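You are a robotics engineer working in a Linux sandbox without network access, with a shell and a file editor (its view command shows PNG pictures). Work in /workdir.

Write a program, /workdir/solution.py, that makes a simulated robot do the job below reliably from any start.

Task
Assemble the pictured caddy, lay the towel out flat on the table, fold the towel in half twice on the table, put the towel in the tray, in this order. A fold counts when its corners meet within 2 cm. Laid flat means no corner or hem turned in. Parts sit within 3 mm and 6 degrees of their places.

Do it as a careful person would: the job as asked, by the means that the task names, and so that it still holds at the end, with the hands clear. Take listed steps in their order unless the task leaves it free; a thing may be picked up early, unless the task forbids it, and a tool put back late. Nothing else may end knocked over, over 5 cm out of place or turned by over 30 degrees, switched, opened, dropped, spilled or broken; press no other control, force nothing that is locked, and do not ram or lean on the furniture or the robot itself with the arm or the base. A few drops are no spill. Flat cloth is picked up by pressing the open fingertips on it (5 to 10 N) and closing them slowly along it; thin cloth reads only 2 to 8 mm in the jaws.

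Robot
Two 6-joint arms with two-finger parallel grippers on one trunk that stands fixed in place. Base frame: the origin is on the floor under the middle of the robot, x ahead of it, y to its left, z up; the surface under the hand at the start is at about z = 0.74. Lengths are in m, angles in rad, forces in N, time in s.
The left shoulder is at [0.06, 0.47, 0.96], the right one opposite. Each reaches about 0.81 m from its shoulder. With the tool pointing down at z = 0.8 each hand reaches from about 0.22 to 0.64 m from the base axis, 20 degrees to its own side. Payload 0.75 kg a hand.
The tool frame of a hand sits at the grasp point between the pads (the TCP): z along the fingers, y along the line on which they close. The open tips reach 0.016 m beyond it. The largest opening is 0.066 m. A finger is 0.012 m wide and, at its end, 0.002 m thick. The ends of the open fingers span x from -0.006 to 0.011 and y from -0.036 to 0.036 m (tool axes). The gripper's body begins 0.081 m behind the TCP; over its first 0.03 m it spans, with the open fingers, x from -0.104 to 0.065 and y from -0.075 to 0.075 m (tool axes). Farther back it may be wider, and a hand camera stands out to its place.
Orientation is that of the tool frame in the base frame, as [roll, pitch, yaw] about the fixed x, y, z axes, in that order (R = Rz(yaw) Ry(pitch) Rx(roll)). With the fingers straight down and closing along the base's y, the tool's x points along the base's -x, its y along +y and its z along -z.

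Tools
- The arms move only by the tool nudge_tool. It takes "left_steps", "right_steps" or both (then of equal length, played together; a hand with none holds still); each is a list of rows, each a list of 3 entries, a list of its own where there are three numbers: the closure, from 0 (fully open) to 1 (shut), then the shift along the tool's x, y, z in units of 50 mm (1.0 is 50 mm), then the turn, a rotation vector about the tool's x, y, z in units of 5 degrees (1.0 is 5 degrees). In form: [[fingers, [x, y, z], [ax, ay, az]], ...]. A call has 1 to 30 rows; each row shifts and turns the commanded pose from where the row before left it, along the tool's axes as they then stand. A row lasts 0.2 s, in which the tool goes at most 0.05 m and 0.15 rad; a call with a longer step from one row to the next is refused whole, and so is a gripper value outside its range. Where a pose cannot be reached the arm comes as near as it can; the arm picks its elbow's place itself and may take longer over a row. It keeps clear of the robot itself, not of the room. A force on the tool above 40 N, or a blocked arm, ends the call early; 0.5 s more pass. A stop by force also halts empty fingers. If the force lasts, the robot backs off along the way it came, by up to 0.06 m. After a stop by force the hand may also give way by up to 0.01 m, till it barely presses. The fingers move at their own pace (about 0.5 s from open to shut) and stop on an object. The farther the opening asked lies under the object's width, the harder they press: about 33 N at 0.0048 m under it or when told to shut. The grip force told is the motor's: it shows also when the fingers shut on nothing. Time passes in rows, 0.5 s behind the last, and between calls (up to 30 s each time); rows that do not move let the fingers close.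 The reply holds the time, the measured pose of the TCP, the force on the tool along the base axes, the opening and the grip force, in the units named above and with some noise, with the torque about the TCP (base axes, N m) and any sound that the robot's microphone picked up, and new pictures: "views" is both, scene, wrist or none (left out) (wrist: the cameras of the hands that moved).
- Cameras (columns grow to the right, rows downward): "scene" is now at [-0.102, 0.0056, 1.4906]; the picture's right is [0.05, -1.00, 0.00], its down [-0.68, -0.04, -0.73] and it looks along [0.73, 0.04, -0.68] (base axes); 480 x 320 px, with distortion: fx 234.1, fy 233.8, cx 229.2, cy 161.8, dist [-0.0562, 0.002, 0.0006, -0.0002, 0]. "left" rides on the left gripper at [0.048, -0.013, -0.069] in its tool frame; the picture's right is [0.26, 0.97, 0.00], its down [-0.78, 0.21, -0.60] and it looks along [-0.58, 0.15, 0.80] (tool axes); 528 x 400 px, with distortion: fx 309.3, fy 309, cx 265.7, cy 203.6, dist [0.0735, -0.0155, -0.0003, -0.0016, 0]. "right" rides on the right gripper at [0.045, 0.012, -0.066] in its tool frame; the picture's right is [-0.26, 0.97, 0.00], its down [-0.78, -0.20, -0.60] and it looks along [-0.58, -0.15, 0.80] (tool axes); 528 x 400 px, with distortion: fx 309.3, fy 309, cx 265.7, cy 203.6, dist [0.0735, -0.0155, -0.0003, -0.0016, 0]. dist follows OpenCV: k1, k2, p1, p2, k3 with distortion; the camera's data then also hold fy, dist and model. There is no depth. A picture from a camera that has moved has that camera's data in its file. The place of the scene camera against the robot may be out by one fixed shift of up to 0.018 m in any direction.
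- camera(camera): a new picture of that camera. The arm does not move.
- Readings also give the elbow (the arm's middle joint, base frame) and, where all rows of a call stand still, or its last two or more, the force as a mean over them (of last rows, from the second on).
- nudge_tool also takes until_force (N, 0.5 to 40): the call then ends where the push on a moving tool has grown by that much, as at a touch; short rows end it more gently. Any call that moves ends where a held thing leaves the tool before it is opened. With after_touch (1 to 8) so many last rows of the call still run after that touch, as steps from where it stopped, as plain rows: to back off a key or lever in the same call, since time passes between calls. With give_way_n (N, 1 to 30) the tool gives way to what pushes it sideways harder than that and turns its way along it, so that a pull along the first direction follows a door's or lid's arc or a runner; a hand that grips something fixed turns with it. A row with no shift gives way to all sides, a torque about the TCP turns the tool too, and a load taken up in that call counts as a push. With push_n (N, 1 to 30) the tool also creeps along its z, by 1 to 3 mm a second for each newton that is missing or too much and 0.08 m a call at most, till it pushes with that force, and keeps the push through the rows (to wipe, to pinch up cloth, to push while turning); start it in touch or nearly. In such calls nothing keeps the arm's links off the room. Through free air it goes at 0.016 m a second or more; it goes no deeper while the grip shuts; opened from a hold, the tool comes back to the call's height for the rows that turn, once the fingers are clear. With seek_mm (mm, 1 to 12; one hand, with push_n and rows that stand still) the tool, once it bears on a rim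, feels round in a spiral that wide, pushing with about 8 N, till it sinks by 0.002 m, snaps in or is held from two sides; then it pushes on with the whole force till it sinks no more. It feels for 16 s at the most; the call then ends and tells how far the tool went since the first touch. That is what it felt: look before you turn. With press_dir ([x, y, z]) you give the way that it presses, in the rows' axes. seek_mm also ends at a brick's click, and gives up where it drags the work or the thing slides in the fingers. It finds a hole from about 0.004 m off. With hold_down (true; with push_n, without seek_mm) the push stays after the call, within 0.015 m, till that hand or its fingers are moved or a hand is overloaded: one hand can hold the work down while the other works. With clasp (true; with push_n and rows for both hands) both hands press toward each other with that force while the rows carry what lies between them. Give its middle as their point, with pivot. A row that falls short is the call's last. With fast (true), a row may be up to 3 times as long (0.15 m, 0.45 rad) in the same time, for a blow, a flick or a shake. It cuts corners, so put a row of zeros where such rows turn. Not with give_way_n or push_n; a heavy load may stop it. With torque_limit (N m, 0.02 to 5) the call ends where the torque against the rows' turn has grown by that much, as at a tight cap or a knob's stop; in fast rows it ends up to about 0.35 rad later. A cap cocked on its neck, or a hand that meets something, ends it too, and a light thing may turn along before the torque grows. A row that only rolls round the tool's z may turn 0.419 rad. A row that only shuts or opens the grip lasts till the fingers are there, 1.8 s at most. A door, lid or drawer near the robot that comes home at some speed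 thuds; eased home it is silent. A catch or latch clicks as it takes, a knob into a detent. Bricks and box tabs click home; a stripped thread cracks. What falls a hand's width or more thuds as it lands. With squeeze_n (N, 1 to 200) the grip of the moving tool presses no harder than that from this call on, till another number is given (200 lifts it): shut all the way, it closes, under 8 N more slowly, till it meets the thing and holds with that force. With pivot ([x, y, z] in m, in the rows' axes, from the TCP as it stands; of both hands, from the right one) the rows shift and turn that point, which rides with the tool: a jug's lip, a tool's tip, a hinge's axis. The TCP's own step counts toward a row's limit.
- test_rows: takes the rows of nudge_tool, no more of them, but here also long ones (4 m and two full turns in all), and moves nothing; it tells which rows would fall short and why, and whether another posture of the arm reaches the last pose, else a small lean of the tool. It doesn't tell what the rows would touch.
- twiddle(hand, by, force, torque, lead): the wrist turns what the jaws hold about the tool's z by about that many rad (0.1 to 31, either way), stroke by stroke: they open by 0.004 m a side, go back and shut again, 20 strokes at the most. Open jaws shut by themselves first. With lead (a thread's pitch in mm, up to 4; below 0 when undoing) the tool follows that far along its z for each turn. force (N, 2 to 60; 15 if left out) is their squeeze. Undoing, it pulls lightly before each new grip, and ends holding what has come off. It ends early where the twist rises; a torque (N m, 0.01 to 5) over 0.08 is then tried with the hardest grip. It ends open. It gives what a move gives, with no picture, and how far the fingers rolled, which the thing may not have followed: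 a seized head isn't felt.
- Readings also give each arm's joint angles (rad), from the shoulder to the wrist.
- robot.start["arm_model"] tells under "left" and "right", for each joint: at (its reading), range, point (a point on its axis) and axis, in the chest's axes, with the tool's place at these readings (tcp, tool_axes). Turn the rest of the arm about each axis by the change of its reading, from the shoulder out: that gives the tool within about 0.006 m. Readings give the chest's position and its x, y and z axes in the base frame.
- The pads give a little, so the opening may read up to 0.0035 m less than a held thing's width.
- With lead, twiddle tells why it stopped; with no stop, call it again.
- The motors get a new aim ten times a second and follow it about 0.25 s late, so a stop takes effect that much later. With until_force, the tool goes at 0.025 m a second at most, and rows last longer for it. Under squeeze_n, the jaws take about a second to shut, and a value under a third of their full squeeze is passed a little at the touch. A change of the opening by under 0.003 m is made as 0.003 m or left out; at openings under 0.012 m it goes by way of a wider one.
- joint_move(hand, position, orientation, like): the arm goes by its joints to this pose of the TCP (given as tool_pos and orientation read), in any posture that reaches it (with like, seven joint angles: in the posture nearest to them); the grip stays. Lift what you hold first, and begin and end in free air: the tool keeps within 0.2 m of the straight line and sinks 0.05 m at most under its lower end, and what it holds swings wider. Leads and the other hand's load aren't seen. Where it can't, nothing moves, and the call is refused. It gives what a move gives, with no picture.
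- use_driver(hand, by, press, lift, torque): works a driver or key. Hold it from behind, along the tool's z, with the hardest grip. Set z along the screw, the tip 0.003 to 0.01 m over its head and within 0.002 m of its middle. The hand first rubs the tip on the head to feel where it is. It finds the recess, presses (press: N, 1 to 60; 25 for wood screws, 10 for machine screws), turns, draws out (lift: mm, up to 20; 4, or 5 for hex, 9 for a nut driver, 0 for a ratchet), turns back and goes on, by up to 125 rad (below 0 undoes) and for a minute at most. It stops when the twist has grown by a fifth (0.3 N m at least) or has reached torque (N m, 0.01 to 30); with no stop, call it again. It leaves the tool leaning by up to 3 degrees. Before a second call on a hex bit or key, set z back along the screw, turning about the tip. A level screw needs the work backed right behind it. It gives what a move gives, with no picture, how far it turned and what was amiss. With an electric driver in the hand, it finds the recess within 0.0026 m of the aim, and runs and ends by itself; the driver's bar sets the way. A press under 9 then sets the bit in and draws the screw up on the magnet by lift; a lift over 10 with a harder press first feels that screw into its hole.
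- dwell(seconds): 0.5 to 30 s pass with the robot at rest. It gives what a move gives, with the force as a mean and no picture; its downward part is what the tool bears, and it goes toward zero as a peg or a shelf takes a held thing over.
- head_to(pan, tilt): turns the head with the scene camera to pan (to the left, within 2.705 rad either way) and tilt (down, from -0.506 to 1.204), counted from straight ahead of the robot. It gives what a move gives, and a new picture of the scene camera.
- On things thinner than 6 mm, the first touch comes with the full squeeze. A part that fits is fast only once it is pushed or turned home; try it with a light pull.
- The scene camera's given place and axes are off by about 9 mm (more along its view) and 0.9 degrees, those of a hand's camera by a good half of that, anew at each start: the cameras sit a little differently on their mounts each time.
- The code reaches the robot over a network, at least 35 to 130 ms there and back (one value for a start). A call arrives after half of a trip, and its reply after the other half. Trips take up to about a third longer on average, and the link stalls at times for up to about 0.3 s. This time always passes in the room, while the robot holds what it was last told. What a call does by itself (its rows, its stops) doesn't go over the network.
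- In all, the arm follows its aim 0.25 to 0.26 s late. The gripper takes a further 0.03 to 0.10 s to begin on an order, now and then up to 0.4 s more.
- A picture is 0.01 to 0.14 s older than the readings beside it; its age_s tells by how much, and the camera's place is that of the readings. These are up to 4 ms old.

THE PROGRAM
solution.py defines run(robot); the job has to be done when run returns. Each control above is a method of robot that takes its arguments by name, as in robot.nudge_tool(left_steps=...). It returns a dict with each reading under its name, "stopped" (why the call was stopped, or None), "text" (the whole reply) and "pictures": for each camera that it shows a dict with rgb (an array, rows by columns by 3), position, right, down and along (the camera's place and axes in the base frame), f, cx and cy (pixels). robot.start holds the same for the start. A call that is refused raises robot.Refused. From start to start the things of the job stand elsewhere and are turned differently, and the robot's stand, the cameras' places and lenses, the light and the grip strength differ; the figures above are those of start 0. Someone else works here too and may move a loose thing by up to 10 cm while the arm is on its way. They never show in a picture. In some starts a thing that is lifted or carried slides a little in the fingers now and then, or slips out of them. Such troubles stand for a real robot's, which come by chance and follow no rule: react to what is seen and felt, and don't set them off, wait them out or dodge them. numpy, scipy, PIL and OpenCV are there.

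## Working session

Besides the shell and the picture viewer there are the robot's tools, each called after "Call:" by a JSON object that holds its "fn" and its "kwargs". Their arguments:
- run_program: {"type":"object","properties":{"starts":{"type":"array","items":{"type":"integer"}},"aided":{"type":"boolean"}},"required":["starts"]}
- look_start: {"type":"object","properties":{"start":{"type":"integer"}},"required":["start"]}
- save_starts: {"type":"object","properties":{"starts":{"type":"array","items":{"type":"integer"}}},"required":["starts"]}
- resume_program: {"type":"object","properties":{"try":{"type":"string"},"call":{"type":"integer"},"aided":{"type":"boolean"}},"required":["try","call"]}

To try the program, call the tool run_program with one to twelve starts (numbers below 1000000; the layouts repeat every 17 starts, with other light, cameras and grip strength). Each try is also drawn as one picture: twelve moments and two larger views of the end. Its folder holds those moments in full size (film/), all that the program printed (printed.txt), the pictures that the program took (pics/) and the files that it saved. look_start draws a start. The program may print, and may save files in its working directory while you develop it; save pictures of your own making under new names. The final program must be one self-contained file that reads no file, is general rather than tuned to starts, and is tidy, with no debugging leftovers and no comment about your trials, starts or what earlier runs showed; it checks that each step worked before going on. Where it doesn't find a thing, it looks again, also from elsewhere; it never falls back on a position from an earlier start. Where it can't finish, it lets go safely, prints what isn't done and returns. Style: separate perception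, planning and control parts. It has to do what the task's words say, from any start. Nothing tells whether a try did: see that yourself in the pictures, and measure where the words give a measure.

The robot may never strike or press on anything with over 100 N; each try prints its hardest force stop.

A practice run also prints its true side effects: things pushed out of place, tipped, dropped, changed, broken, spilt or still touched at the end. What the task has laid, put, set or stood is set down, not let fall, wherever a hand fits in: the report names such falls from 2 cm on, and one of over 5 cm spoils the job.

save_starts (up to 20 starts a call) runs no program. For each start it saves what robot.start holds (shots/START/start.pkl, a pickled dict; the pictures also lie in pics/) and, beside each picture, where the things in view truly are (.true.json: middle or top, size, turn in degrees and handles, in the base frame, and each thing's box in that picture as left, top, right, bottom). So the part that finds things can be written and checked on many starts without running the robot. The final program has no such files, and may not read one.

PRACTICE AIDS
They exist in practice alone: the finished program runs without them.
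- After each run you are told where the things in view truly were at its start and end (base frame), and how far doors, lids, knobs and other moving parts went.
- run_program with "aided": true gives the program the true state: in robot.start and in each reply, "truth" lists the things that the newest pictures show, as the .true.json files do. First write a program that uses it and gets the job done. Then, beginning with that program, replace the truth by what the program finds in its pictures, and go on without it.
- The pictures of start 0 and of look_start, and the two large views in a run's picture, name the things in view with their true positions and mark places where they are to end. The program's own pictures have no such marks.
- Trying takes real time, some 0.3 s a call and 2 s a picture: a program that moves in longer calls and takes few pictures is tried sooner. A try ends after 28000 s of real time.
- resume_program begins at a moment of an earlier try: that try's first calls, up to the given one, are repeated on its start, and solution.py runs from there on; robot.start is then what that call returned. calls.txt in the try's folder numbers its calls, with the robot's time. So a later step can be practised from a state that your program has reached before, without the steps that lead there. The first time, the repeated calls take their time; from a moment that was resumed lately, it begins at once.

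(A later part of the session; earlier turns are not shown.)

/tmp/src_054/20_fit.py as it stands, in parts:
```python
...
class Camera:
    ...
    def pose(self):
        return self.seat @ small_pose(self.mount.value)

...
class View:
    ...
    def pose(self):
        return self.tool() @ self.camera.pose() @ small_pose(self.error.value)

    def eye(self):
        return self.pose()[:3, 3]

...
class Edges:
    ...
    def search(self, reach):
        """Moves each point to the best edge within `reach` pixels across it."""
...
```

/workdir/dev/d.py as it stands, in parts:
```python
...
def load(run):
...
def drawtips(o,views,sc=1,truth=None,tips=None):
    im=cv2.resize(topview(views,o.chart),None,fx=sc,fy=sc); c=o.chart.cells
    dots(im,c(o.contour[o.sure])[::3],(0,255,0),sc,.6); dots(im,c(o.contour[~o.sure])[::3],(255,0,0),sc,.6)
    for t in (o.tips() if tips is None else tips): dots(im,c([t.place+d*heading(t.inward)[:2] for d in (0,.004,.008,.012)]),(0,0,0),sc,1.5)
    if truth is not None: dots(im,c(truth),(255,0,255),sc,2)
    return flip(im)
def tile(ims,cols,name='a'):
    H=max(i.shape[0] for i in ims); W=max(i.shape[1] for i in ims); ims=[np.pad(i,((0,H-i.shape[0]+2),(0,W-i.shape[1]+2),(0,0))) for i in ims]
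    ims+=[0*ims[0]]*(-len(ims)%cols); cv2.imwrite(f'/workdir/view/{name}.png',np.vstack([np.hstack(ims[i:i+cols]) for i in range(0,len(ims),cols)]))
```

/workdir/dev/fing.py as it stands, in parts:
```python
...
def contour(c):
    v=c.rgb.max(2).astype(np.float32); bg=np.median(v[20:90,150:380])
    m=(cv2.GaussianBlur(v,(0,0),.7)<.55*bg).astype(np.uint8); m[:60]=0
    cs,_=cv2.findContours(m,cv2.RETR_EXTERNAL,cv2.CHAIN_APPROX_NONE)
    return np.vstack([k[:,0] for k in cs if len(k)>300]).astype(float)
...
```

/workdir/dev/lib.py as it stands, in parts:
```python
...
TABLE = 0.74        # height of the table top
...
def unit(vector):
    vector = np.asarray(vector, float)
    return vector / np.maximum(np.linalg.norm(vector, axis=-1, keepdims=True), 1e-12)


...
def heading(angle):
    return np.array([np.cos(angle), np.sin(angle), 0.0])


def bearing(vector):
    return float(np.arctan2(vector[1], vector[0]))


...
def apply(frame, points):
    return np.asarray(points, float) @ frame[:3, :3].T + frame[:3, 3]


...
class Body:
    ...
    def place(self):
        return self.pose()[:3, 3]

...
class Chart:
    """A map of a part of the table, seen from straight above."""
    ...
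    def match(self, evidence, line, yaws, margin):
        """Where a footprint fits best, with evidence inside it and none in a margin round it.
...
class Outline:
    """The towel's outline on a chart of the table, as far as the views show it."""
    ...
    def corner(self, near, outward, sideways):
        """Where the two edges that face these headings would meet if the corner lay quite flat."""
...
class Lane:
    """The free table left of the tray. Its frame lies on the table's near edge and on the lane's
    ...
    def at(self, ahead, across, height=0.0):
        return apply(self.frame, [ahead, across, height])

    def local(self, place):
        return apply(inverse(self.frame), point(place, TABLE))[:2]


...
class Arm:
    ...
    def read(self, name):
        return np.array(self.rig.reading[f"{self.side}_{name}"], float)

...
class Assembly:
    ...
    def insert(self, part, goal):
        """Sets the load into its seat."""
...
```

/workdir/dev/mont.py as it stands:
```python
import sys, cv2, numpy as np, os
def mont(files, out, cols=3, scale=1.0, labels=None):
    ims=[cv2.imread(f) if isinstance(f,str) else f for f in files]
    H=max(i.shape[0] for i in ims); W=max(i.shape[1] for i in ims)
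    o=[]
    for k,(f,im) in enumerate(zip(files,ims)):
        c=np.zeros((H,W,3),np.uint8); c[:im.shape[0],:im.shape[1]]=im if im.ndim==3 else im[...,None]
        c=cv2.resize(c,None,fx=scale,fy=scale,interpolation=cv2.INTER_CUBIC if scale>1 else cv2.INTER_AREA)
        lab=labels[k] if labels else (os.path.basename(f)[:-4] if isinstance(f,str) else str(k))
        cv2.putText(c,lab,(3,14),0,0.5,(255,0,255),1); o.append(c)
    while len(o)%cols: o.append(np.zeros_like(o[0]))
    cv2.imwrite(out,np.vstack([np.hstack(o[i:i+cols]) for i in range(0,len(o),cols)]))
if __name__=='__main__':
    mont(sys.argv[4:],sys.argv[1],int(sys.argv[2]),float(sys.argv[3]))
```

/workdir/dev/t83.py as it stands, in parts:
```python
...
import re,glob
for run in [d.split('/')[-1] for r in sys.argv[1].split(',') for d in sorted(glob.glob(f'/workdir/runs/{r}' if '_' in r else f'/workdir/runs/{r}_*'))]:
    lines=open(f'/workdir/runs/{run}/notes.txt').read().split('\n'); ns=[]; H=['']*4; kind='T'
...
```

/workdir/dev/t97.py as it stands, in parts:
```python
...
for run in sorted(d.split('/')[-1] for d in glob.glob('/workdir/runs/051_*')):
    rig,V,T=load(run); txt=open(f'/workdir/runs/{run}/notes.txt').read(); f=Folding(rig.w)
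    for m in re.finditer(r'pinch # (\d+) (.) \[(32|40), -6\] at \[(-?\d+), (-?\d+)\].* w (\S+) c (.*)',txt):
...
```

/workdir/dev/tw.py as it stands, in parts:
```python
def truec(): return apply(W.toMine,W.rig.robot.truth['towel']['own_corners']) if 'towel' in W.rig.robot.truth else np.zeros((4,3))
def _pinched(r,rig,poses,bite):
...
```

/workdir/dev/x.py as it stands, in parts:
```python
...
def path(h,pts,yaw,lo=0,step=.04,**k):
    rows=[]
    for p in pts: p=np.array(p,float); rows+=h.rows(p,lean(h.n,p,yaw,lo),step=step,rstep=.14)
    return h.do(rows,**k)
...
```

```bash
cd /workdir; sed -n '/DONE turn_packet/,$p' runs/054_start3/notes.txt | cut -c1-220 | head -60; for r in 03[6-9] 04[0-7] 05[5-9]; do for d in runs/${r}_*; do echo "== $d"; grep -hE 'pinch' $d/notes.txt | tail -8 | cut -c1-170; done; done 2>/dev/null | head -130
```

```text
DONE turn_packet # 158 t 401 {'10': [26, 26], '20': [19, 20], '21': [8, 8], '30': [20, 21], '31': [6, 6], '32': [2, 2]} 0.26
  tray at [471, -82, 740] -0.27 goal [471, -82, 740]
  stop # 163 stopped in row 5 (left hand): the force on the tool passed its limit a
  pinch # 170 l [40, -6] at [308, 335] ax 5 lean 12 w 0.0032 c 0 [18, -194, 10] []
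  pinch # 171 r [40, -6] at [326, 136] ax 5 lean 24 w 0.0014 c 1 [-3, -14, -7] [[-1, 6, 17], [-9, -13, -8], [-10, -14, -10]]
  before wipe # 172 t 423 [[329, 138, 28], [326, 118, 4], [320, 119, 3], [319, 118, 1]] open 0.25 top 0.777
   tips [[311, 331, 18], [329, 132, 11]]
  stop # 179 stopped in row 5 (left hand): the force on the tool passed its limit a
  pinch # 186 l [40, -6] at [303, 338] ax 7 lean 12 w 0.0024 c 0 [19, -211, 14] []
  pinch # 187 r [40, -6] at [326, 139] ax 7 lean 24 w 0.0028 c 1 [-5, -17, -5] [[-2, -10, 21], [-9, -15, -8], [-7, -17, -9]]
  before wipe # 188 t 444 [[327, 128, 31], [324, 121, 5], [320, 123, 2], [322, 121, 1]] open 0.25 top 0.777
   tips [[307, 339, 17], [329, 137, 10]]
  stop # 195 stopped in row 6 (left hand): the force on the tool passed its limit a
  pinch # 202 l [40, -6] at [301, 337] ax 4 lean 17 w 0.0024 c 0 [21, -198, 4] []
  pinch # 203 r [40, -6] at [314, 141] ax 4 lean 24 w 0.0028 c 0 [1, -1, 8] [[7, -26, 2], [3, -16, 3], [-13, -18, -11]]
  before wipe # 204 t 466 [[325, 138, 20], [331, 113, 14], [327, 123, 15], [311, 121, 1]] open 0.25 top 0.777
   tips [[304, 336, 16], [323, 139, 12]]
RETRY # 207 a side of the towel could not be pinched up <- stow put_in_tray take_side
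survey # 214 t 483 [[295, 133, 1], [315, 112, 1], [312, 122, 3], [311, 119, 1]] open 0.27 top 0.759
  tray at [471, -82, 740] -0.27 goal [471, -82, 740]
survey # 215 t 483 [[295, 133, 1], [315, 112, 1], [312, 122, 3], [311, 119, 1]] open 0.27 top 0.759
RETRY # 215 the towel does not lie in the tray <- put_towel_away stow
survey # 216 t 483 [[295, 133, 1], [315, 112, 1], [312, 122, 3], [311, 119, 1]] open 0.27 top 0.759
  free [448, 374] 81 0.3
  pinch # 228 l [38, -6] at [414, 353] ax 100 lean 3 w 0.0028 c 0 [-106, -215, -15] []
trail # 233 t 530 [[579, 278, 121], [600, 245, 96], [598, 265, 94], [603, 271, 94]] open 0.09 top 1.113
  tail [443, 155] dist 108 angle 125
survey # 239 t 546 [[425, 392, 1], [425, 347, 1], [431, 370, 2], [437, 379, 1]] open 0.17 top 0.805
  pinch # 245 l [38, -6] at [468, 414] ax 134 lean 3 w 0.0028 c 3 [-34, -30, -15] [[-44, -36, -15], [-40, -39, -14]]
trail # 250 t 577 [[642, 260, 349], [528, 257, 50], [382, 207, 3], [611, 254, 5]] open 0.18 top 1.107
  tail [138, 109] dist 202 angle 98
survey # 256 t 593 [[621, 426, 1], [347, 336, 5], [357, 318, 1], [448, 302, 1]] open 0.28 top 0.793
  pinch # 264 l [38, -6] at [328, 239] ax 54 lean 3 w 0.0024 c 2 [3, 82, -12] []
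trail # 269 t 627 [[540, 85, 1], [422, 192, 1], [576, 285, 209], [559, 187, 235]] open 0.16 top 1.11
  tail [185, 67] dist 165 angle 124
survey # 275 t 642 [[378, 235, 1], [253, 278, 7], [491, 381, 14], [523, 263, 27]] open 0.28 top 0.796
RETRY # 275 no corner of the towel was caught <- lay_flat take_diagonal
survey # 276 t 642 [[378, 235, 1], [253, 278, 7], [491, 381, 14], [523, 263, 27]] open 0.28 top 0.796
  free [269, 245] 117 1.1
  pinch # 287 l [38, -6] at [308, 244] ax 90 lean 3 w 0.0021 c 1 [-32, 31, 19] []
trail # 292 t 690 [[606, 248, 107], [592, 281, 365], [513, 205, 1], [341, 239, 4]] open 0.2 top 1.118
  tail [96, 141] dist 244 angle 92
trail # 297 t 702 [[579, 197, 109], [564, 234, 364], [470, 158, 2], [321, 191, 3]] open 0.21 top 1.12
  tail [75, 93] dist 237 angle 101
trail # 306 t 730 [[575, 159, 110], [558, 201, 361], [502, 99, 1], [325, 150, 7]] open 0.2 top 1.119
  tail [85, 19] dist 225 angle 165
Traceback (most recent call last):
  File "solution.py", line 2883, in run
    try: fn(Log(robot))
         ~~^^^^^^^^^^^^
  File "solution.py", line 3041, in run
    try: put_towel_away(w); spread('END')
         ~~~~~~~~~~~~~~^^^
  File "solution.py", line 2841, in put_towel_away
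    outline = spreading.lay_flat(anew=attempt > 0)
  File "solution.py", line 2919, in new
    r=old(*a,**k); fn(r,*a,**k); return r
  File "solution.py", line 2651, in lay_flat
    self.take_diagonal(*self.free_corner(outline))
    ~~~~~~~~~~~~~~~~~~^^^^^^^^^^^^^^^^^^^^^^^^^^^^
== runs/036_start0
== runs/036_start1
== runs/037_start0
== runs/037_start10
== runs/037_start11
== runs/037_start15
== runs/037_start2
== runs/037_start3
== runs/037_start7
== runs/037_start9
== runs/038_start1
  pinch # 12 r at [344, 129] axis -179 lean 27 w 0.002 corner 2 [204, -81, -6] [] moved [-1, -16]
== runs/039_start1
  pinch # 12 l at [348, 200] axis -180 lean 5 w 0.0023 corner 1 [197, -146, -1] [] moved [-2, -22]
  pinch # 12 r at [348, 56] axis -180 lean 30 w 0.0101 corner 2 [188, -21, -6] [] moved [-4, -18]
== runs/040_start1
    return F.edge_pinch(arm,outlines[arm],inner,yaw+np.pi,.9,4,like=yaw+np.pi/2,least_lean=.55 if arm is R else -.75)
  File "solution.py", line 2165, in edge_pinch
    return pinch_pose(arm.model, options, TABLE + 0.0005 * layers, TILTS[layers], OPENINGS[layers] / 2 + 0.008, **limits)
  File "solution.py", line 1214, in pinch_pose
== runs/041_start1
  pinch # 25 l at [505, 196] axis 180 lean 6 w 0.0043 corner 1 [4, -123, 18] [] moved [-3, 22]
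  pinch # 25 r at [505, 68] axis 154 lean 38 w 0.0043 corner 3 [-1, -5, -1] [[-7, -24, 18], [7, 4, 22], [-5, -22, 18]] moved [-1, 24]
== runs/042_start1
  pinch # 13 r at [353, 53] axis -100 lean 15 w 0.0039 corner 2 [192, -36, -10] [] moved [2, -22]
  pinch # 20 l at [339, 192] axis -9 lean 35 w 0.0031 corner 1 [208, -128, -1] [] moved [-4, 13]
== runs/043_start1
    pinch(F.rig,{a:grasp(a) for a in F.arms},OPENINGS[4])
  File "solution.py", line 1726, in pinch
== runs/044_start1
  pinch # 13 l at [511, 197] axis -180 lean 8 w 0.0047 corner 1 [9, -127, 6] [] moved [1, 17]
  pinch # 13 r at [513, 61] axis 142 lean 38 w 0.0023 corner 1 [6, 3, 9] [[-7, -13, 13], [2, -22, -9], [14, -16, -3]] moved [-1, 16]
== runs/045_start1
    return F.edge_pinch(arm,outlines[arm],corners[arm]+(.02*heading(yaw)+(.022 if arm is L else .017)*heading(inward[arm]))[:2],yaw,.3,4,like=yaw+np.pi/2)
  File "solution.py", line 2166, in edge_pinch
    return pinch_pose(arm.model, options, TABLE + 0.0005 * layers, TILTS[layers], OPENINGS[layers] / 2 + 0.008, **limits)
  File "solution.py", line 1215, in pinch_pose
== runs/046_start1
  pinch # 22 l at [339, 275] axis 8 lean 8 w 0.0027 corner 2 [26, -204, 4] [] moved [1, 18]
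  pinch # 22 r at [364, 73] axis 8 lean 14 w 0.0035 corner 2 [0, -3, 1] [[0, -5, 5], [1, -25, 2], [2, -10, 0]] moved [6, 19]
  pinch # 34 l at [349, 271] axis 8 lean 8 w 0.0043 corner 2 [18, -201, 7] [] moved [3, 17]
== runs/047_start8
  pinch # 11 l at [292, 314] axis 0 lean 2 w 0.002 corner 3 [-40, 144, 7] [] moved [1, 12]
  pinch # 11 r at [292, 74] axis 180 lean 6 w 0.0 corner 0 [-18, -28, -7] [] moved [3, -7]
  pinch # 26 l at [280, 359] axis 0 lean 3 w 0.0 corner 3 [-24, 102, 5] [] moved [1, 6]
  pinch # 26 r at [283, 119] axis 180 lean 17 w 0.0 corner 0 [-6, -78, -11] [] moved [-3, -3]
    g=lambda a:F.edge_pinch(a,os_[a],spots[a][:2],lane.yaw,.3,1,like=OUTWARD[a is R])
  File "solution.py", line 2187, in edge_pinch
    return pinch_pose(arm.model, options, TABLE + 0.0005 * layers, TILTS[layers], OPENINGS[layers] / 2 + 0.008, **limits)
  File "solution.py", line 1215, in pinch_pose
== runs/055_start3
== runs/056_start3
== runs/057_start3
== runs/058_start3
== runs/059_start3
```

```bash
cd /workdir; sed -n '/def turn_round/,$p' /tmp/src_054/54_towel.py; sed -n '/DONE fold_strip/,/DONE turn_packet/p' runs/054_start3/notes.txt | cut -c1-200; tail -25 runs/054_start26/notes.txt | cut -c1-200
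```

```text
    def turn_round(self, sheet, spots, goal, angle, rotations):
        """Turns the towel on the table by an angle, with the hands pressed on two spots of it, counted
        from its middle along and across its longer sides. The right hand goes straight to its goal."""
        start = point(sheet.corners.mean(0), TABLE) + rot_z(sheet.axis) @ point(spots[1], 0)
        shares = np.linspace(0, 1, 6 + round(12 * abs(angle)))
        rights = [start + share * (goal - start) + 0.004 * UP for share in shares]
        levers = [rot_z(sheet.axis + share * angle) @ point(np.subtract(*spots), 0) for share in shares]
        drag(self.rig, {self.left: np.add(rights, levers), self.right: rights}, dict(zip(self.arms, rotations)))

    def turn_strip(self, sheet):
        """Turns the once folded towel lengthwise. It ends as far ahead as the left hand can take
        its far end, and as far left as the right hand can fold it."""
        border = next((across for across in np.arange(0.16, 0.0, -0.01) if self.farthest(across + 0.04, 0.007) > 0.255), 0.0)
        spots, rotation = ([0.155, 0.025], [-0.19, -0.035]), pointing_down(-0.6)
        for _ in range(3):
            angle = CREEP * (self.lane.yaw - sheet.axis)
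            for ahead in np.arange(0.09, 0.04, -0.005):
                goal = self.lane.at(ahead, border + 0.047)
                joints = reaching(self.left.model, goal + rot_z(sheet.axis + angle) @ point(np.subtract(*spots), 0), rotation)
                if joints is not None and stretch(joints) < 0.59:
                    break
            self.turn_round(sheet, spots, goal, angle, (rotation, pointing_down(1.3)))
            sheet = Sheet(self.survey())
            near = np.array([self.lane.local(corner) for corner in sheet.corners[:2]])
            if sheet.outline.area < 0.42 * TOWEL_LENGTH * TOWEL_WIDTH:
                raise Failure("the folded towel has crumpled")
            if abs(sheet.axis - self.lane.yaw) < 0.11 and near[:, 0].min() > 0.016 and abs(near[1, 1] - border) < 0.03:
                break
        return sheet

    def turn_packet(self, sheet):
        """Turns the twice folded towel so that its open long side lies near the robot."""
        goal = self.lane.at(0.075, max(0.1, 0.085 - self.lane.frame[1, 3]))
        angle = self.lane.yaw - np.pi / 2 - 0.08 - sheet.axis
        self.turn_round(sheet, ([-0.08, 0.055], [0.045, -0.055]), goal, angle, (pointing_down(1.3), pointing_down(1.3, 0.5, 1.3)))

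    def slide_tray(self, goal):
        """Slides the tray sideways to a place, with the open fingers against its left wall."""
        for _ in range(2):
            tray, shift = self.place.tray, goal - self.place.tray.place
            if abs(shift[1]) < 0.02:
                return
            wall, way = apply(tray.pose(), [0, TRAY_SIZE[1] / 2, 0.012]), unit(shift)
            start, end = wall - 0.022 * way, wall + shift - 0.008 * way
            route = [start + 0.05 * UP, start, end, end - 0.012 * way, end - 0.012 * way + 0.05 * UP]
            rotation = pointing_down(tray.yaw + np.pi / 2)
            self.rig.play(self.right.plan().swing(self.right.plan().reach(route[0], rotation), 0.25, opening=OPENING))
            carry(self.rig, {self.right: route[1:]}, 0.06, {self.right: [rotation] * 4})
            self.survey()

    def handy_place(self):
        """The nearest place for the tray at which the left hand gets over its right half."""
        self.facing, tray = LEFTWARD, self.place.tray.pose()
        pair = apply(tray, [[-0.112, -0.04, 0.19], [0.088, -0.04, 0.19]])
        shifts = np.outer(np.arange(0, 0.16, 0.01), [-0.1, 1, 0])
        return tray[:3, 3] + next((shift for shift in shifts if self.within_reach(pair + shift)), shifts[-1])

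    def put_in_tray(self, sheet):
        """Lifts the folded towel by its open long side, turns it along the tray, swings its closed
        side over to the tray's right wall and lays it down from there."""
        self.take_side(sheet.outline, [FOUR_EDGES] * 3, LEFTWARD)
        tray, span, height = self.place.tray.pose(), self.span - 0.002, TOWEL_WIDTH / 2 + 0.03
        ahead, middle = self.lane.local((self.left.tips + self.right.tips) / 2)
        self.carry_both(self.along([(ahead + 0.025, 0.07), (ahead + 0.08, height)], middle, span), 0.1)

        def over(y, z):
            """Places over the tray, as near to these as both hands get."""
            pairs = ([apply(tray, [side * span / 2 - 0.012, each, z]) for side in (-1, 1)] for each in np.arange(y, y + 0.12, 0.005))
            if (pair := next(filter(self.within_reach, pairs), None)) is None:
                raise Failure("the tray is out of reach")
            return np.array(pair)

        far = over(-0.05, height)
        start = far + 0.13 * tray[:3, 1]
        self.carry_both(wheeling([arm.tips for arm in self.arms], start))
        leaning = self.leaning((start + far) / 2)
        self.carry_both([start], given={0: leaning})
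        self.carry_both([start, far, over(-0.05, height - 0.065), over(0.02, 0.06)], given=dict.fromkeys(range(4), leaning),
                        rows=(3, 1, 1, 2), fast=True)
        self.carry_both([over(0.045, 0.03), over(0.06, 0.012)], 0.1)
        smooth_out(self.rig, self.arms, tray[:3, 1])

    def within_reach(self, pair):
        yaw = bearing(pair[0] - pair[1]) - np.pi / 2
        postures = [reaching(arm.model, place, pointing_down(yaw + facing)) for arm, place, facing in zip(self.arms, pair, self.facing)]
        return all(joints is not None and stretch(joints) < 0.59 and joints[4] > 0.3 for joints in postures)

    def advance(self, sheet, step, size):
        """Makes a step till the towel lies with a new size, as long as it keeps its old one otherwise."""
        for _ in range(3):
            try:
                step(sheet)
            except Failure as failure:
                report(failure)
                self.let_go()
            before, sheet = sheet, Sheet(self.survey())
            if sheet.measures(*size):
                return sheet
            if not sheet.measures(*before.sides[:2]):
                break
        raise Failure("the towel does not lie as it should")

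    def fold_twice(self, outline):
        """Returns the sheet of the folded towel, which lies ready to be lifted."""
        long, short = TOWEL_LENGTH, TOWEL_WIDTH / 2
        sheet = self.turn_strip(self.advance(Sheet(outline), self.fold_sheet, (long, short)))
        return self.advance(self.advance(sheet, self.fold_strip, (short, long / 2)), self.turn_packet, (long / 2, short))

    def stow(self, sheet):
        """Puts the folded towel in the tray, which is slid nearer for that if need be, and back again."""
        home = self.place.tray.place
        try:
            self.slide_tray(self.handy_place())
            self.put_in_tray(sheet)
        except Failure as failure:
            report(failure)
            self.let_go()
        self.survey()
        self.slide_tray(home)
        if not self.place.in_tray(self.survey().contour, -0.005).all():
            raise Failure("the towel does not lie in the tray")
DONE fold_strip # 144 t 357 {'10': [19, 20], '20': [13, 14], '21': [9, 9], '30': [12, 15], '31': [8, 8], '32': [1, 1]} 0.26
  closeup # 145 fold_strip
  closeup # 146 fold_strip
MOVE drag -96
survey # 158 t 401 [[316, 133, 7], [328, 110, 2], [322, 115, 2], [324, 115, 1]] open 0.26 top 0.759
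  sheet [245, 177, 228, 165] yaw 8 flaw 9 blunt [6, 5, 8, 6] ang [89, 96, 94, 79] area 0.25
DONE turn_packet # 158 t 401 {'10': [26, 26], '20': [19, 20], '21': [8, 8], '30': [20, 21], '31': [6, 6], '32': [2, 2]} 0.26
  File "solution.py", line 2843, in put_towel_away
    return folding.stow(folding.fold_twice(outline))
                        ~~~~~~~~~~~~~~~~~~^^^^^^^^^
  File "solution.py", line 2816, in fold_twice
    return self.advance(self.advance(sheet, self.fold_strip, (short, long / 2)), self.turn_packet, (long / 2, short))
                        ~~~~~~~~~~~~^^^^^^^^^^^^^^^^^^^^^^^^^^^^^^^^^^^^^^^^^^^
  File "solution.py", line 3017, in _advance
    if step.__name__!='turn_packet': closeups(s,s.left,inward(sheet,(3,2)) if step.__name__=='fold_sheet' else inward(sheet,(2,))+[sheet.corners.mean(0)],step.__name__)
                                     ~~~~~~~~^^^^^^^^^^^^^^^^^^^^^^^^^^^^^^^^^^^^^^^^^^^^^^^^^^^^^^^^^^^^^^^^^^^^^^^^^^^^^^^^^^^^^^^^^^^^^^^^^^^^^^^^^^^^^^^^^^^^^^^^^^^
  File "solution.py", line 3009, in closeups
    W.rest(arm)
    ~~~~~~^^^^^
  File "solution.py", line 1942, in rest
    self.rig.play(*[arm.plan().swing(resting_posture(arm.side), 0.3, **changes) for arm in away])
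    ~~~~~~~~~~~~~^^^^^^^^^^^^^^^^^^^^^^^^^^^^^^^^^^^^^^^^^^^^^^^^^^^^^^^^^^^^^^^^^^^^^^^^^^^^^^^^
  File "solution.py", line 1784, in play
    reply = self.call("nudge_tool", **steps, **options)
  File "solution.py", line 1736, in call
    reply = getattr(self.robot, tool)(**arguments)
  File "solution.py", line 2876, in f
    if r.get('t',0)>LIMIT[0] or time.time()-T0>LIMIT[1]: raise RuntimeError('time limit')
                                                         ^^^^^^^^^^^^^^^^^^^^^^^^^^^^^^^^
RuntimeError: time limit

wall 2403 cpu 43
```

```bash
cd /workdir; cat dev/d.py; python3 - <<'EOF'
import pickle,glob,numpy as np,sys
sys.path.insert(0,'dev')
from d import *
for n in range(17):
    r=sorted(glob.glob(f'/workdir/runs/0[2-5]?_start{n}'))
    if not r: continue
    try:
        rig,V,T=load(r[-1].split('/')[-1]); w=rig.w; l=Lane(w.near_edge,w.left_edge,w.tray)
        print(n,'tray',w.tray.place[:2].round(3),round(np.degrees(w.tray.yaw)),'lane0',l.at(0,0)[:2].round(3),'yaw',round(np.degrees(l.yaw)),'w',round(l.width,3),'tray local',l.local(w.tray.place).round(3))
    except Exception as e: print(n,repr(e)[:80])
EOF
```

```text
from lib import *
import pickle,glob,json,time,os,sys
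from mont import mont
np.set_printoptions(precision=3,suppress=True,linewidth=200)
def readlog(run):
    p=glob.glob(f'/workdir/runs/{run}*/log.pkl') if not os.path.isdir(f'/workdir/runs/{run}') else [f'/workdir/runs/{run}/log.pkl']
    f=open(p[0],'rb'); L=[]
    while True:
        try: L.append(pickle.load(f))
        except Exception: break
    return L[0] if isinstance(L[0],list) else L
class Rb: pass
def load(run):
    L=readlog(run); r=Rb(); r.start=L[0][2]; num=(run if 'start' in run else glob.glob(f'/workdir/runs/{run}*')[0]).split('start')[-1]; k0=f'/workdir/dev/cache/start_{num}.pkl'
    if r.start['t']>0: r.start=pickle.load(open(k0 if os.path.exists(k0) else f'/workdir/shots/{num}/start.pkl','rb'))
    rig=Rig(r); w=rig.w=Workplace(rig)
    if os.path.exists(f'/workdir/dev/cache/h{num}.pkl') and int(run[:3])>19:
        vals,poses,w.toMine,rig.camera.seat,rig.camera.wood=pickle.load(open(f'/workdir/dev/cache/h{num}.pkl','rb'))
    else: vals,poses,w.toMine=pickle.load(open(f'/workdir/dev/cache/{num}.pkl','rb'))
    for u,v in zip(rig.left.model.unknowns+rig.right.model.unknowns+[rig.camera.mount],vals): u.value[:]=v
    w.tray,w.near_edge,w.left_edge=[Body(s,p) for s,p in zip((TRAY,TABLE_EDGE,TABLE_EDGE),poses)]
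    V={'scene':[],'left':[],'right':[]}; T={}
    for i,(n,k,rep) in enumerate(L):
        rig.reading.update(rep); T={**T,**{t['name']:t for t in rep.get('truth',[])}}
        for c,p in rep.get('pictures',{}).items():
            v=View(rig.camera,p) if c=='scene' else getattr(rig,c).view(p); v.call=i; v.truth=T; V[c].append(v)
    return rig,V,T
def bgr(v,sc=1,mask=False):
    im=np.ascontiguousarray(v.rgb[...,::-1]).copy()
    if mask: im[~v.clear]=im[~v.clear]//2+np.uint8([70,0,0])
    return cv2.resize(im,None,fx=sc,fy=sc,interpolation=cv2.INTER_CUBIC)
def dots(im,uv,col=(0,0,255),sc=1,r=1.):
    for u in uv:
        if abs(u).max()<3000: cv2.circle(im,tuple(np.round(((u+.5)*sc-.5)*16).astype(int)),int(r*16),col,-1,cv2.LINE_AA,4)
    return im
def show(v,matches,sc=1,mask=True):
    im=bgr(v,sc,mask)
    for e in matches:
        if e.view is v and len(e.points):
            ok=(abs(e.residuals())<1.3)&(e.weights>0); uv=v.camera.project(apply(e.relative(),e.points))
            dots(im,uv[ok],(0,200,0),sc); dots(im,uv[~ok],(0,0,255),sc)
    return im
def tpose(t,off=0):
    return pose(rot_z(np.radians(t['yaw'])+off),point(t['centre'],t['foot_top_z'][0]))
def crop(v,P,half,sc):
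    u=v.project(np.array(P,float)); M=np.float32([[sc,0,(half-u[0]+.5)*sc-.5],[0,sc,(half-u[1]+.5)*sc-.5]])
    return cv2.warpAffine(bgr(v),M,(int(2*half*sc),)*2,flags=cv2.INTER_CUBIC),lambda uv:uv@M[:,:2].T+M[:,2]
def bestviews(views,P,n,r=.03):
    sc=[]
    for v in views:
        uv=v.project(np.array(P)+circle(r,0)); sc.append(lookup(v.clear,uv).mean()**4/length(v.eye()-P))
    return [views[i] for i in np.argsort(sc)[::-1][:n]]
class Replay:
    class Refused(Exception): pass
    def __init__(s,run): s.L=readlog(run); s.start=s.L[0][2]; s.i=0; s.n=0; s.truth={t['name']:t for r in s.L for t in r[2].get('truth',[])}
    def __getattr__(s,n):
        def f(**k):
            s.i+=1
            assert s.L[s.i][0]==n,(s.i,n,s.L[s.i][0])
            while n=='nudge_tool' and 'views' in k and not s.L[s.i][2].get('pictures'): s.i+=1
            return s.L[s.i][2]
        return f

def topview(views,chart,z=.742):
    return np.uint8(np.dstack([chart.merge(views,[v.smooth[...,c] for v in views],z)[0] for c in (2,1,0)]))
def flip(im): return np.ascontiguousarray(im[::-1,::-1])
def drawtips(o,views,sc=1,truth=None,tips=None):
    im=cv2.resize(topview(views,o.chart),None,fx=sc,fy=sc); c=o.chart.cells
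    dots(im,c(o.contour[o.sure])[::3],(0,255,0),sc,.6); dots(im,c(o.contour[~o.sure])[::3],(255,0,0),sc,.6)
    for t in (o.tips() if tips is None else tips): dots(im,c([t.place+d*heading(t.inward)[:2] for d in (0,.004,.008,.012)]),(0,0,0),sc,1.5)
    if truth is not None: dots(im,c(truth),(255,0,255),sc,2)
    return flip(im)
def tile(ims,cols,name='a'):
    H=max(i.shape[0] for i in ims); W=max(i.shape[1] for i in ims); ims=[np.pad(i,((0,H-i.shape[0]+2),(0,W-i.shape[1]+2),(0,0))) for i in ims]
    ims+=[0*ims[0]]*(-len(ims)%cols); cv2.imwrite(f'/workdir/view/{name}.png',np.vstack([np.hstack(ims[i:i+cols]) for i in range(0,len(ims),cols)]))
0 tray [ 0.468 -0.197] -6 lane0 [ 0.241 -0.024] yaw 0 w 0.505 tray local [ 0.228 -0.173]
1 tray [ 0.541 -0.144] 13 lane0 [0.294 0.035] yaw 0 w 0.502 tray local [ 0.247 -0.178]
2 tray [ 0.423 -0.187] 1 lane0 [ 0.243 -0.019] yaw 0 w 0.505 tray local [ 0.179 -0.168]
3 tray [ 0.471 -0.082] -16 lane0 [0.247 0.1  ] yaw 0 w 0.488 tray local [ 0.223 -0.184]
4 tray [ 0.43  -0.082] 7 lane0 [0.245 0.084] yaw 0 w 0.499 tray local [ 0.185 -0.166]
5 tray [ 0.544 -0.252] -10 lane0 [ 0.295 -0.065] yaw 1 w 0.505 tray local [ 0.246 -0.19 ]
6 tray [ 0.469 -0.213] -2 lane0 [ 0.243 -0.021] yaw 0 w 0.505 tray local [ 0.226 -0.191]
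7 tray [ 0.515 -0.205] -3 lane0 [ 0.294 -0.024] yaw 0 w 0.505 tray local [ 0.222 -0.18 ]
8 tray [ 0.481 -0.138] 10 lane0 [0.251 0.034] yaw 0 w 0.507 tray local [ 0.23  -0.172]
9 tray [ 0.455 -0.137] 12 lane0 [0.246 0.039] yaw 0 w 0.495 tray local [ 0.209 -0.176]
10 tray [ 0.531 -0.178] -1 lane0 [0.296 0.02 ] yaw 0 w 0.516 tray local [ 0.236 -0.197]
11 tray [ 0.468 -0.19 ] 3 lane0 [ 0.255 -0.018] yaw 0 w 0.505 tray local [ 0.212 -0.173]
12 tray [ 0.436 -0.12 ] -1 lane0 [0.242 0.033] yaw 0 w 0.555 tray local [ 0.195 -0.152]
13 tray [ 0.461 -0.218] -4 lane0 [ 0.243 -0.017] yaw 0 w 0.505 tray local [ 0.22 -0.2 ]
14 tray [ 0.564 -0.153] 0 lane0 [0.292 0.02 ] yaw 0 w 0.518 tray local [ 0.271 -0.174]
15 tray [ 0.501 -0.298] -8 lane0 [ 0.242 -0.117] yaw 0 w 0.505 tray local [ 0.258 -0.182]
16 tray [ 0.497 -0.27 ] -7 lane0 [ 0.295 -0.071] yaw 0 w 0.505 tray local [ 0.202 -0.199]
```

```bash
cd /workdir; cat > dev/t110.py <<'EOF'
# every pinch within 50 mm of a true corner, in order, with the state of the corners at each spread-out survey
import re,glob,sys,ast
import numpy as np
for f in sorted(sum([glob.glob(f'/workdir/runs/{r}_start*/notes.txt') for r in sys.argv[1:]],[])):
    L=open(f).read().split('\n'); out=[]; n=0
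    for i,l in enumerate(L):
        m=re.match(r'  pinch # (\d+) (\w) (\[.*?\]) at (\[.*?\]) ax \S+ lean (\d+) w (\S+) c (\d) (\[.*?\])',l)
        if m:
            d=np.array(eval(m[8])); side=any('pinch' in x and abs(int(x.split()[2])-int(m[1]))==1 for x in (L[i-1],L[i+1]) if x.startswith('  pinch'))
            if np.linalg.norm(d)<60: out.append(('h' if side else 'T')+m[7]+('s' if eval(m[3])[0]==30 else 'w' if eval(m[3])[0]==38 else 'p')+('-' if float(m[6])<.001 else '(%d,%d)'%(np.hypot(*d[:2]),d[2])))
        m=re.match(r'survey # (\d+) t (\d+) (\[\[.*\]\]) open (\S+)',l)
        if m and float(m[4])>.93:
            c=np.array(ast.literal_eval(m[3])); D=lambda a,b:int(np.linalg.norm(c[a,:2]-c[b,:2]))
            s='|| t%s z%s d02 %d d13 %d ||'%(m[2],c[:,2].tolist(),D(0,2)-572,D(1,3)-572)
            if not out or out[-1]!=s: out.append(s); n+=1
            if n>=3: break
    print(f.split('/')[3],' '.join(out)[:620])
EOF
python3 dev/t110.py 051 054
```

```text
051_start0 T3s- T3w(3,6) T1s(1,8) T2s- T2w(5,18) h3s(2,34) h0s(10,-2) T3s(10,4) T1s- T1w(9,-8) T2s- T2w(2,23) h3s(4,17) h0s(12,-1) || t390 z[5, 25, 1, 13] d02 0 d13 -23 || h3s(14,19) h0s(15,-1) h1p(21,3) h2p(12,-3)
051_start1 T3s(5,3) T1s(7,10) T2s- T2w(1,17) h3s(8,10) h0s(8,-5) h3s(9,20) h0s(27,-3) h2s- h1s(5,2) T2w(13,5) h2s(8,20) h1s(5,14) h2s(12,17) h1s(5,12) h3s(6,20) h0s(10,-2) || t406 z[1, 1, 2, 14] d02 -4 d13 -6 || h3s(11,21) h0s(8,1) T0s(2,3) T2s(3,5) T2s(7,29) T2s(3,18) T0s(6,9) T1s(3,-1) h3s(10,12) h0s(7,0) h3s(8,19) h0s(8,3) h3s(11,15) h0s(4,0) h2s(12,3) h1s(5,-3) h2s(15,6) h1s(7,-1) h3s(8,19) h0s(12,3) || t1000 z[1, 13, 1, 13] d02 7 d13 -30 || T0s- T0w(4,17) T2s- T2w(1,16) T1s(11,17)
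051_start10 T0w(1,0) T2w(10,17) T1w(23,9) h0w(12,-9) h3w(11,20) h1w(2,29) h2w(24,5) h0w(19,-13) h3w(31,10) T2w(9,14) T1w(2,6) T3w(19,2) T0w(6,16) h1w(1,-1) h2w(6,8) || t500 z[1, 1, 13, 11] d02 1 d13 -22 || h1w(2,1) h2w(12,17) h2p(2,0) T3w(1,-1) T1w(1,17) T2w(8,18) h3w(7,12) h0w(16,18) h3w(16,21) h0w(9,15) || t993 z[4, 12, 2, 9] d02 0 d13 -16 || h3w(2,24) h0w(14,19) h2w(12,5) h1w(0,16) h3w(12,10) h0w(12,16)
051_start15 T0w(11,6) T2w(5,12) T3w(14,-9) h1w(35,-17) h2w(14,14) h0w(23,-1) h3w(0,-1) h1w(2,18) h2w(8,15) || t293 z[1, 17, 12, 19] d02 3 d13 -37 || h1w(4,19) h2w(10,16) || t333 z[1, 13, 7, 18] d02 6 d13 -38 || h1w(6,20) h2w(11,17) T0w(1,6) T2w(1,0) T1w(4,2) T1w(22,-2) T3w(15,-1) T0w(1,18) h1w(14,-15) h2w(8,12) h0w(21,21) h3w(11,-1) h1w(5,-2) h2w(9,16) || t714 z[1, 1, 10, 13] d02 3 d13 -42 ||
051_start16 T3s(1,1) T1s(24,-8) T2s- T2w(6,16) h3s(4,23) h0s- T0w- T0w- T0p(21,5) h2s(11,-6) h1s(15,18) h2s(17,-2) h1s(2,3) h2s(18,-3) h1s(5,1) h3s(15,17) h0s(15,2) || t404 z[1, 10, 1, 13] d02 -2 d13 -16 || h3s(9,15) h0s(6,1) || t444 z[1, 10, 2, 13] d02 -19 d13 -21 || h3s(13,16) h0s(11,2) T2s- T2w(7,18) T0s(3,2) T1s(2,1) h3s(12,15) h0s(8,17) || t642 z[3, 12, 4, 12] d02 8 d13 -20 ||
051_start2 T3w(21,1) T1w(2,7) T2w(3,4) h3w(18,9) h2w(3,1) h1w(5,-4) h3w(20,5) h0w(9,9) T1w(22,-1) T3w(3,23) T2w(1,3) h0w(42,15) h3w(4,3) || t700 z[4, 5, 1, 1] d02 6 d13 -17 || h0w(13,16) h3w(1,1) h2p(11,-1) h3p(10,-1) h3p(6,1) h3p(12,-10)
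051_start22 T3w(4,1) T1w(3,28) T0w(5,8) h2w(15,1) h1w(7,13) h3w(11,2) h0w(13,-6) h2w(19,-1) h1w(5,-9) || t250 z[13, 1, 1, 1] d02 0 d13 -20 || h2w(13,-1) h1w(11,1) T0w(11,-3) T3w(26,4) T0w(17,-15) T3w(51,-9) T1w(4,18) T0w(8,1) T1w(7,5) T3w(3,1) T0w(5,15) T1w(44,18) T3w(33,-13) T2w(2,3) T1w(44,29) T0w(3,11) T0w(21,12) T2w(57,1)
051_start26 T3w(2,-1) T1w(23,-13) T2w(0,5) h3w- h0w(7,5) T3s(2,16) h2w(3,10) h1w(2,29) || t227 z[1, 13, 4, 1] d02 -2 d13 -3 || h2w(5,14) h1w(2,23) || t267 z[1, 17, 2, 1] d02 1 d13 -2 || h2w(15,16) h1w(0,22) h0p(20,-4) h2p(9,3)
051_start3 T3w(4,7) T1w(3,6) T2w(7,15) h3w(5,22) h0w(34,-8) T2w(4,16) T0w(48,7) T1w- T3p- T3w(45,27) T1w(54,-3) T0w- T0s(5,-1) T2w- T2s(2,13) T3w(4,13) h1w(7,24) h2w(9,6)
051_start4 T3s(2,1) T1s(31,13) T2s- T2w(5,20) h3s(1,13) h0s(6,17) || t191 z[6, 19, 2, 1] d02 4 d13 -31 || h3s(6,7) h0s(13,18) h2s(18,3) h1s(18,2) h3s(6,12) h0s(18,2) || t324 z[3, 18, 1, 1] d02 4 d13 -26 || h3s(6,1) h0s(10,2) T2s- T2w(3,12) T0s(6,17) T1s(4,3) h3s(8,-6) h0s(1,0) h2s(10,-11) h1s(1,2) h3s(8,-4) h0s(17,1) T1s(1,-12) T2s(13,12) T0s- T0w(2,23) T1s(12,-7) h3s(7,7) h0s- T0w- T0w- T0p(9,-12) h2s(14,5) h1s(37,-7) h3s(10,1) h0s- T0w(21,9) T2s- T2w(5,2)
051_start6 T3w(3,2) T1w(1,29) T0w(2,8) h2w(13,6) h1w(1,0) || t176 z[1, 1, 1, 1] d02 1 d13 -16 || h2w(18,16) h1w(2,1) || t222 z[1, 1, 8, 1] d02 0 d13 -13 || h2w(23,12) h1w(3,3) T2w(8,15) T0w(2,14) T1w(17,-3) T0w(2,-2) T2w(11,19) T1w(17,22) h0w(15,17) h3w(6,-8) || t645 z[1, 1, 1, 1] d02 -24 d13 -42 ||
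051_start8 T3s(9,0) T1s(13,-7) T2s(1,2) h3s(13,12) h0s(10,0) h2s(15,0) h1s(7,1) h3s(8,8) h0s(14,15) T2s(7,-13) h2s(3,-13) h1s(3,2) || t355 z[2, 1, 1, 1] d02 3 d13 -13 || h2s(16,5) h1s(2,1) h1p(4,12) T2s(3,6) T3s(5,0) T2s- T2w(28,-5) T0s(4,15) T2s- T2w(7,17) T1s(26,-13) h0s(12,-1) h3s(17,1)
054_start0 T3w(24,-3) T0w(2,11) T2w(32,-2) T0w- T0w(17,12) T1w(49,-11) T2w(18,3) h0w(22,-10) h3w(25,-1) h1w- h2w(19,-8) T1w(10,20) h1w(8,20) h2w(30,15) h0w(21,21) h3w(36,-6) T2w(37,11)
054_start1 T3w- T3w(41,2) T2w(2,3) T2w(47,1) T3w(3,1) T3w(14,8) T1w(19,-8) T3w(42,-12) T0p(6,-12) T3w(58,3) T1w(37,-4) T3w(33,-10)
054_start10 T3w(53,-9) T1w(49,-4) T2w(32,-2) h3w(11,27) h0w(17,17) || t179 z[8, 16, 2, 13] d02 -2 d13 -25 || h3w(12,31) h0w(15,14) || t229 z[25, 15, 2, 13] d02 -9 d13 -18 || h3s(19,21) h0s(11,13) h1p(3,4) h1p(14,6) T1p(10,8) T1p(7,4) T1w(10,9) T1w(6,15)
054_start15 T3w(49,-15) T0w- T0w- T0s(58,-13) T2w- T2w(42,7) T0w(23,26) T0w(39,21) T2w(41,10) T3w(25,-4) T1p(25,-10) T3w(17,-16) T1w(32,-10) T3w(47,-13)
054_start16 T3w(36,3) T1w(29,-3) T0w- T0w(19,19) h2w(21,7) h1w(19,16) || t191 z[1, 1, 4, 1] d02 -9 d13 -13 || h2w(24,17) h1w(8,1) h3w(19,-8) h0w(16,-11) h2w(24,16) h1w(17,11) || t326 z[3, 1, 1, 1] d02 -6 d13 -35 || h2w(23,14) h1w(21,18) T0w- T0w(39,-12) T3w(36,11) T1w(38,16) T2w(13,27) h3w(13,4) h0w(15,1) h1w(17,15) T3w(26,-6)
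054_start2 T1w(48,-6) T3w(22,24) T1w(27,-12) T0w(20,12) T2w(31,7) T3w(24,14) h1w(25,14) h2w(26,-3) h0w(29,-8) h3w(42,10) h1w(20,24) h2w(30,3) T0w(22,12) T3w- T3w(4,3) T1w(30,25) T2w(35,-6) T0w(50,-8)
054_start22 T2w(52,29) T2w(24,21) T0w(52,-16) T3w(58,-9) T0w(18,-10) T3w(7,-5) T1w(26,-1) T0w(28,-5) h2w(54,-13) h1w(16,34) h3w(21,22) h0w(23,7) h2w(32,-5) h1w(30,16) T0w(25,-1) T3w(41,4) T1w(28,25)
054_start26 T3w(32,-3) T1w(24,13) T2w(28,14) T2w(3,0) T0w(32,19) T0w(33,9) T3w(4,13) T1w(17,-13) T2w- T2w(38,2) T1w(7,32) h0w(32,2) h3w(21,10) || t496 z[6, 1, 8, 6] d02 4 d13 2 || h0s(28,13) h3s(18,17) h2p(21,12)
054_start3 T3w(47,15) T0w(48,4) h2w(27,1) h1w(33,16) || t154 z[1, 1, 1, 1] d02 7 d13 -2 || h2s(25,-5) h1s(16,-5) h0p(14,-8) T0p(12,12) h1p(14,-7) h1p(17,-5) h0p(1,8) T3w(45,-15) T1w(44,19)
054_start4 T3w(24,23) T0w(46,-8) T0w(26,6) T2w(52,27) T0w(19,27) T1w(40,-13) T3w(46,-14) T1w(16,11) T0w(3,0) T3w(28,-11)
054_start6 T3w(29,39) T0w(17,0) T0w(31,5) h2w(22,-12) h1w(25,13) || t164 z[1, 1, 1, 1] d02 3 d13 -17 || h2w(30,19) h1w(26,28) || t205 z[1, 1, 1, 1] d02 0 d13 -8 || h2s(30,21) h1s(32,17) T2w(29,24) T0w(35,-3) T3w(20,24) T0w(50,-4) T1w(22,-10) T1w(6,11) T3w(40,-10) T0w(38,-2)
054_start8 T3w(35,19) T1w(1,-8) T2w(34,-4) h3w(13,19) h0w(15,13) || t181 z[16, 1, 2, 14] d02 3 d13 -52 || h3w(14,22) h0w(25,12) || t230 z[17, 1, 1, 13] d02 -5 d13 -8 || || t273 z[19, 1, 1, 13] d02 -4 d13 -8 ||
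```

```bash
cd /workdir; cat > dev/t111.py <<'EOF'
# close views of corners of a spread towel: measured gap against the true state
from d import *
import re
ims=[]
def gap(o,c,b):
    p=o.corner(c,b+np.pi*.75,b-np.pi*.75); near=o.contour[np.linalg.norm(o.contour-p,axis=1)<.06]
    return p,((near-p)@heading(b)[:2]).min()
for run in [d.split('/')[-1] for r in sys.argv[1].split(',') for d in sorted(glob.glob(f'/workdir/runs/{r}' if '_' in r else f'/workdir/runs/{r}_*'))]:
    ns=[int(m[1]) for l in open(f'/workdir/runs/{run}/notes.txt') if (m:=re.search(r'closeup # (\d+) flat',l))]
    if not ns: continue
    rig,V,T=load(run); w=rig.w
    for n in ns:
        v=max([v for v in V['left']+V['right'] if v.call<=n],key=lambda v:v.call); c=apply(w.toMine,v.truth['towel']['own_corners'])
        aim=v.eye()+unit(v.pose()[:3,:3]@[0,-.33,1])*.2 if hasattr(v,'pose') else v.eye()
        k=np.linalg.norm(c-aim,axis=1).argmin(); b=bearing(unit(c[(k+1)%4]-c[k])+unit(c[k-1]-c[k]))
        try:
            o=Outline([v],Chart(c[k]-.12,c[k]+.12,.001),w); p,g=gap(o,c[k,:2],b)
        except Failure as e: print(run,n,e); continue
        d=c[k,:2]-p; print(run,n,'c',k,'gap',round(g*1000,1),'true in',round(d@heading(b)[:2]*1000),'side',round(d@heading(b+np.pi/2)[:2]*1000),'z',round((c[k,2]-TABLE)*1000),'eye',((v.eye()-c[k])*1000).round())
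        im=drawtips(o,[v],2,np.array([c[k,:2],p]),[])[140:340,140:340].copy(); cv2.putText(im,f'{run[9:]} c{k} g{g*1000:.0f} z{(c[k,2]-TABLE)*1000:.0f}',(2,12),0,.45,(0,0,0)); ims.append(im)
tile(ims,8)
EOF
python3 dev/build.py; dev/r.sh t111 054; sed -n '/^class View/,/^class /p' src/20_fit.py | head -70
```

```text
054_start10 99 c 3 gap 3.6 true in 5 side -6 z 13 eye [ 14. -11. 176.]
054_start10 100 c 2 gap -0.8 true in -2 side 2 z 2 eye [-21. -19. 193.]
054_start10 101 c 1 gap 1.7 true in 5 side -1 z 15 eye [-44.  44. 181.]
054_start10 102 c 0 gap 4.0 true in 6 side 22 z 25 eye [ 27.  13. 162.]
054_start26 198 c 0 gap 1.6 true in 3 side 0 z 6 eye [ 19. -20. 181.]
054_start26 199 c 1 gap -0.1 true in 1 side 5 z 1 eye [-11. -17. 192.]
054_start26 200 c 2 gap 0.1 true in 0 side -1 z 8 eye [-15.  30. 188.]
054_start26 201 c 3 gap 5.1 true in 6 side 1 z 6 eye [ 21.  24. 185.]
054_start3 65 c 2 gap 0.2 true in -2 side 2 z 1 eye [ 11. -26. 187.]
054_start3 66 c 3 gap 4.3 true in 3 side -1 z 1 eye [-20. -24. 194.]
054_start3 67 c 0 gap 5.6 true in 5 side -2 z 1 eye [-15.  24. 196.]
054_start3 68 c 1 gap -0.7 true in -2 side 5 z 1 eye [ 21.  23. 187.]
054_start6 95 c 2 gap 4.4 true in 4 side 0 z 1 eye [ 24. -16. 186.]
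054_start6 96 c 3 gap 3.3 true in 3 side 1 z 1 eye [-13. -19. 194.]
054_start6 97 c 0 gap 1.3 true in 0 side 1 z 1 eye [-48.  51. 197.]
054_start6 98 c 1 gap 3.2 true in 2 side 3 z 1 eye [ 22.  25. 183.]
054_start8 96 c 3 gap 4.2 true in 7 side -6 z 13 eye [ 17. -15. 178.]
054_start8 97 c 2 gap 0.6 true in 4 side -1 z 1 eye [-20. -21. 193.]
054_start8 98 c 1 gap 4.9 true in 2 side -3 z 1 eye [-32.  34. 194.]
054_start8 99 c 0 gap -0.4 true in 1 side -2 z 17 eye [ 19.  24. 170.]
class View:
    """One picture. Its pose follows the calibration of the camera that took it, but for a small error."""

    def __init__(self, camera, picture, joints=None, width=None):
        self.camera, self.joints, self.width = camera, joints, width
        self.error = Unknown(0.006, 0.006, 0.006, 0.002, 0.002, 0.002)
        self.rgb = picture["rgb"]
        self.smooth = cv2.GaussianBlur(self.rgb.astype(np.float32), (0, 0), 0.8)
        self.tones = tones(self.smooth) - camera.wood
        if camera.wood.any():
            self.tones[(self.smooth[..., 0] > 248) & (self.smooth[..., 2] > 200), :2] = WHITE  # overexposed
        self.clear = self.unhidden()

    def tool(self):
        return np.eye(4) if self.joints is None else self.camera.model.tool(self.joints)

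    def pose(self):
        return self.tool() @ self.camera.pose() @ small_pose(self.error.value)

    def eye(self):
        return self.pose()[:3, 3]

    def project(self, points):
        """Pixels of points in the base frame; those behind the camera land far outside."""
        local = apply(inverse(self.pose()), points)
        return np.where(local[..., 2:] > 0.005, self.camera.project(local), -1e4)

    def rays(self, pixels):
        return self.camera.rays(pixels) @ self.pose()[:3, :3].T

    def on_level(self, pixels, z):
        rays, eye = self.rays(pixels), self.eye()
        return eye + rays * ((z - eye[2]) / np.minimum(rays[:, 2:], -1e-6))

    def unhidden(self):
        """Mask of the pixels that show neither the black arms nor this hand's fingers."""
        value = cv2.GaussianBlur(self.rgb.max(2), (0, 0), 1.0)
        dark = (value < 0.27 * np.percentile(value, 90)) & (self.tones[..., 0] > -0.5)
        hidden = grown(shrunk(dark, 2 if self.joints is None else 5), 2 if self.joints is None else 5)
        hidden = hidden.astype(np.uint8)
        if self.joints is not None:
            for side in (1, -1):
                back, end, inner = finger_lines(np.sign(self.camera.seat[1, 3]), side)
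                points = np.vstack([back, end, inner, 2 * back[0] - back[1], 2 * inner[1] - inner[0]])
                fill_hull(hidden, self.project(apply(self.tool(), points + [0, side * self.width / 2, 0])))
        hidden[[0, 1, -1]] = hidden[:, [0, -1]] = 1
        return ~grown(hidden, 2 if self.joints is None else 4)

    def likeness(self, colour, tolerance):
        """From 1 where a pixel has this colour to 0 where it is far from it."""
        offset = (self.tones[..., :2] - np.float32(colour)) / tolerance
        return np.exp(-0.5 * (offset**2).sum(2))


def wood_tone(view):
    """The colour of the table top in this picture: the commonest warm colour on it."""
    grid = np.stack(np.meshgrid(np.arange(0.33, 0.75, 0.005), np.arange(-0.9, 0.36, 0.005), [TABLE]), -1)
    pixels = view.project(grid.reshape(-1, 3))
    colours = sample(view.tones, pixels[lookup(view.clear, pixels)][None])[0, :, :2]
    centre = np.median(colours[colours[:, 0] > np.percentile(colours[:, 0], 70)], 0)
    for _ in range(4):
        centre = colours[np.linalg.norm(colours - centre, axis=1) < 0.1].mean(0)
    return np.float32([*centre, 0])


class Shape:
```

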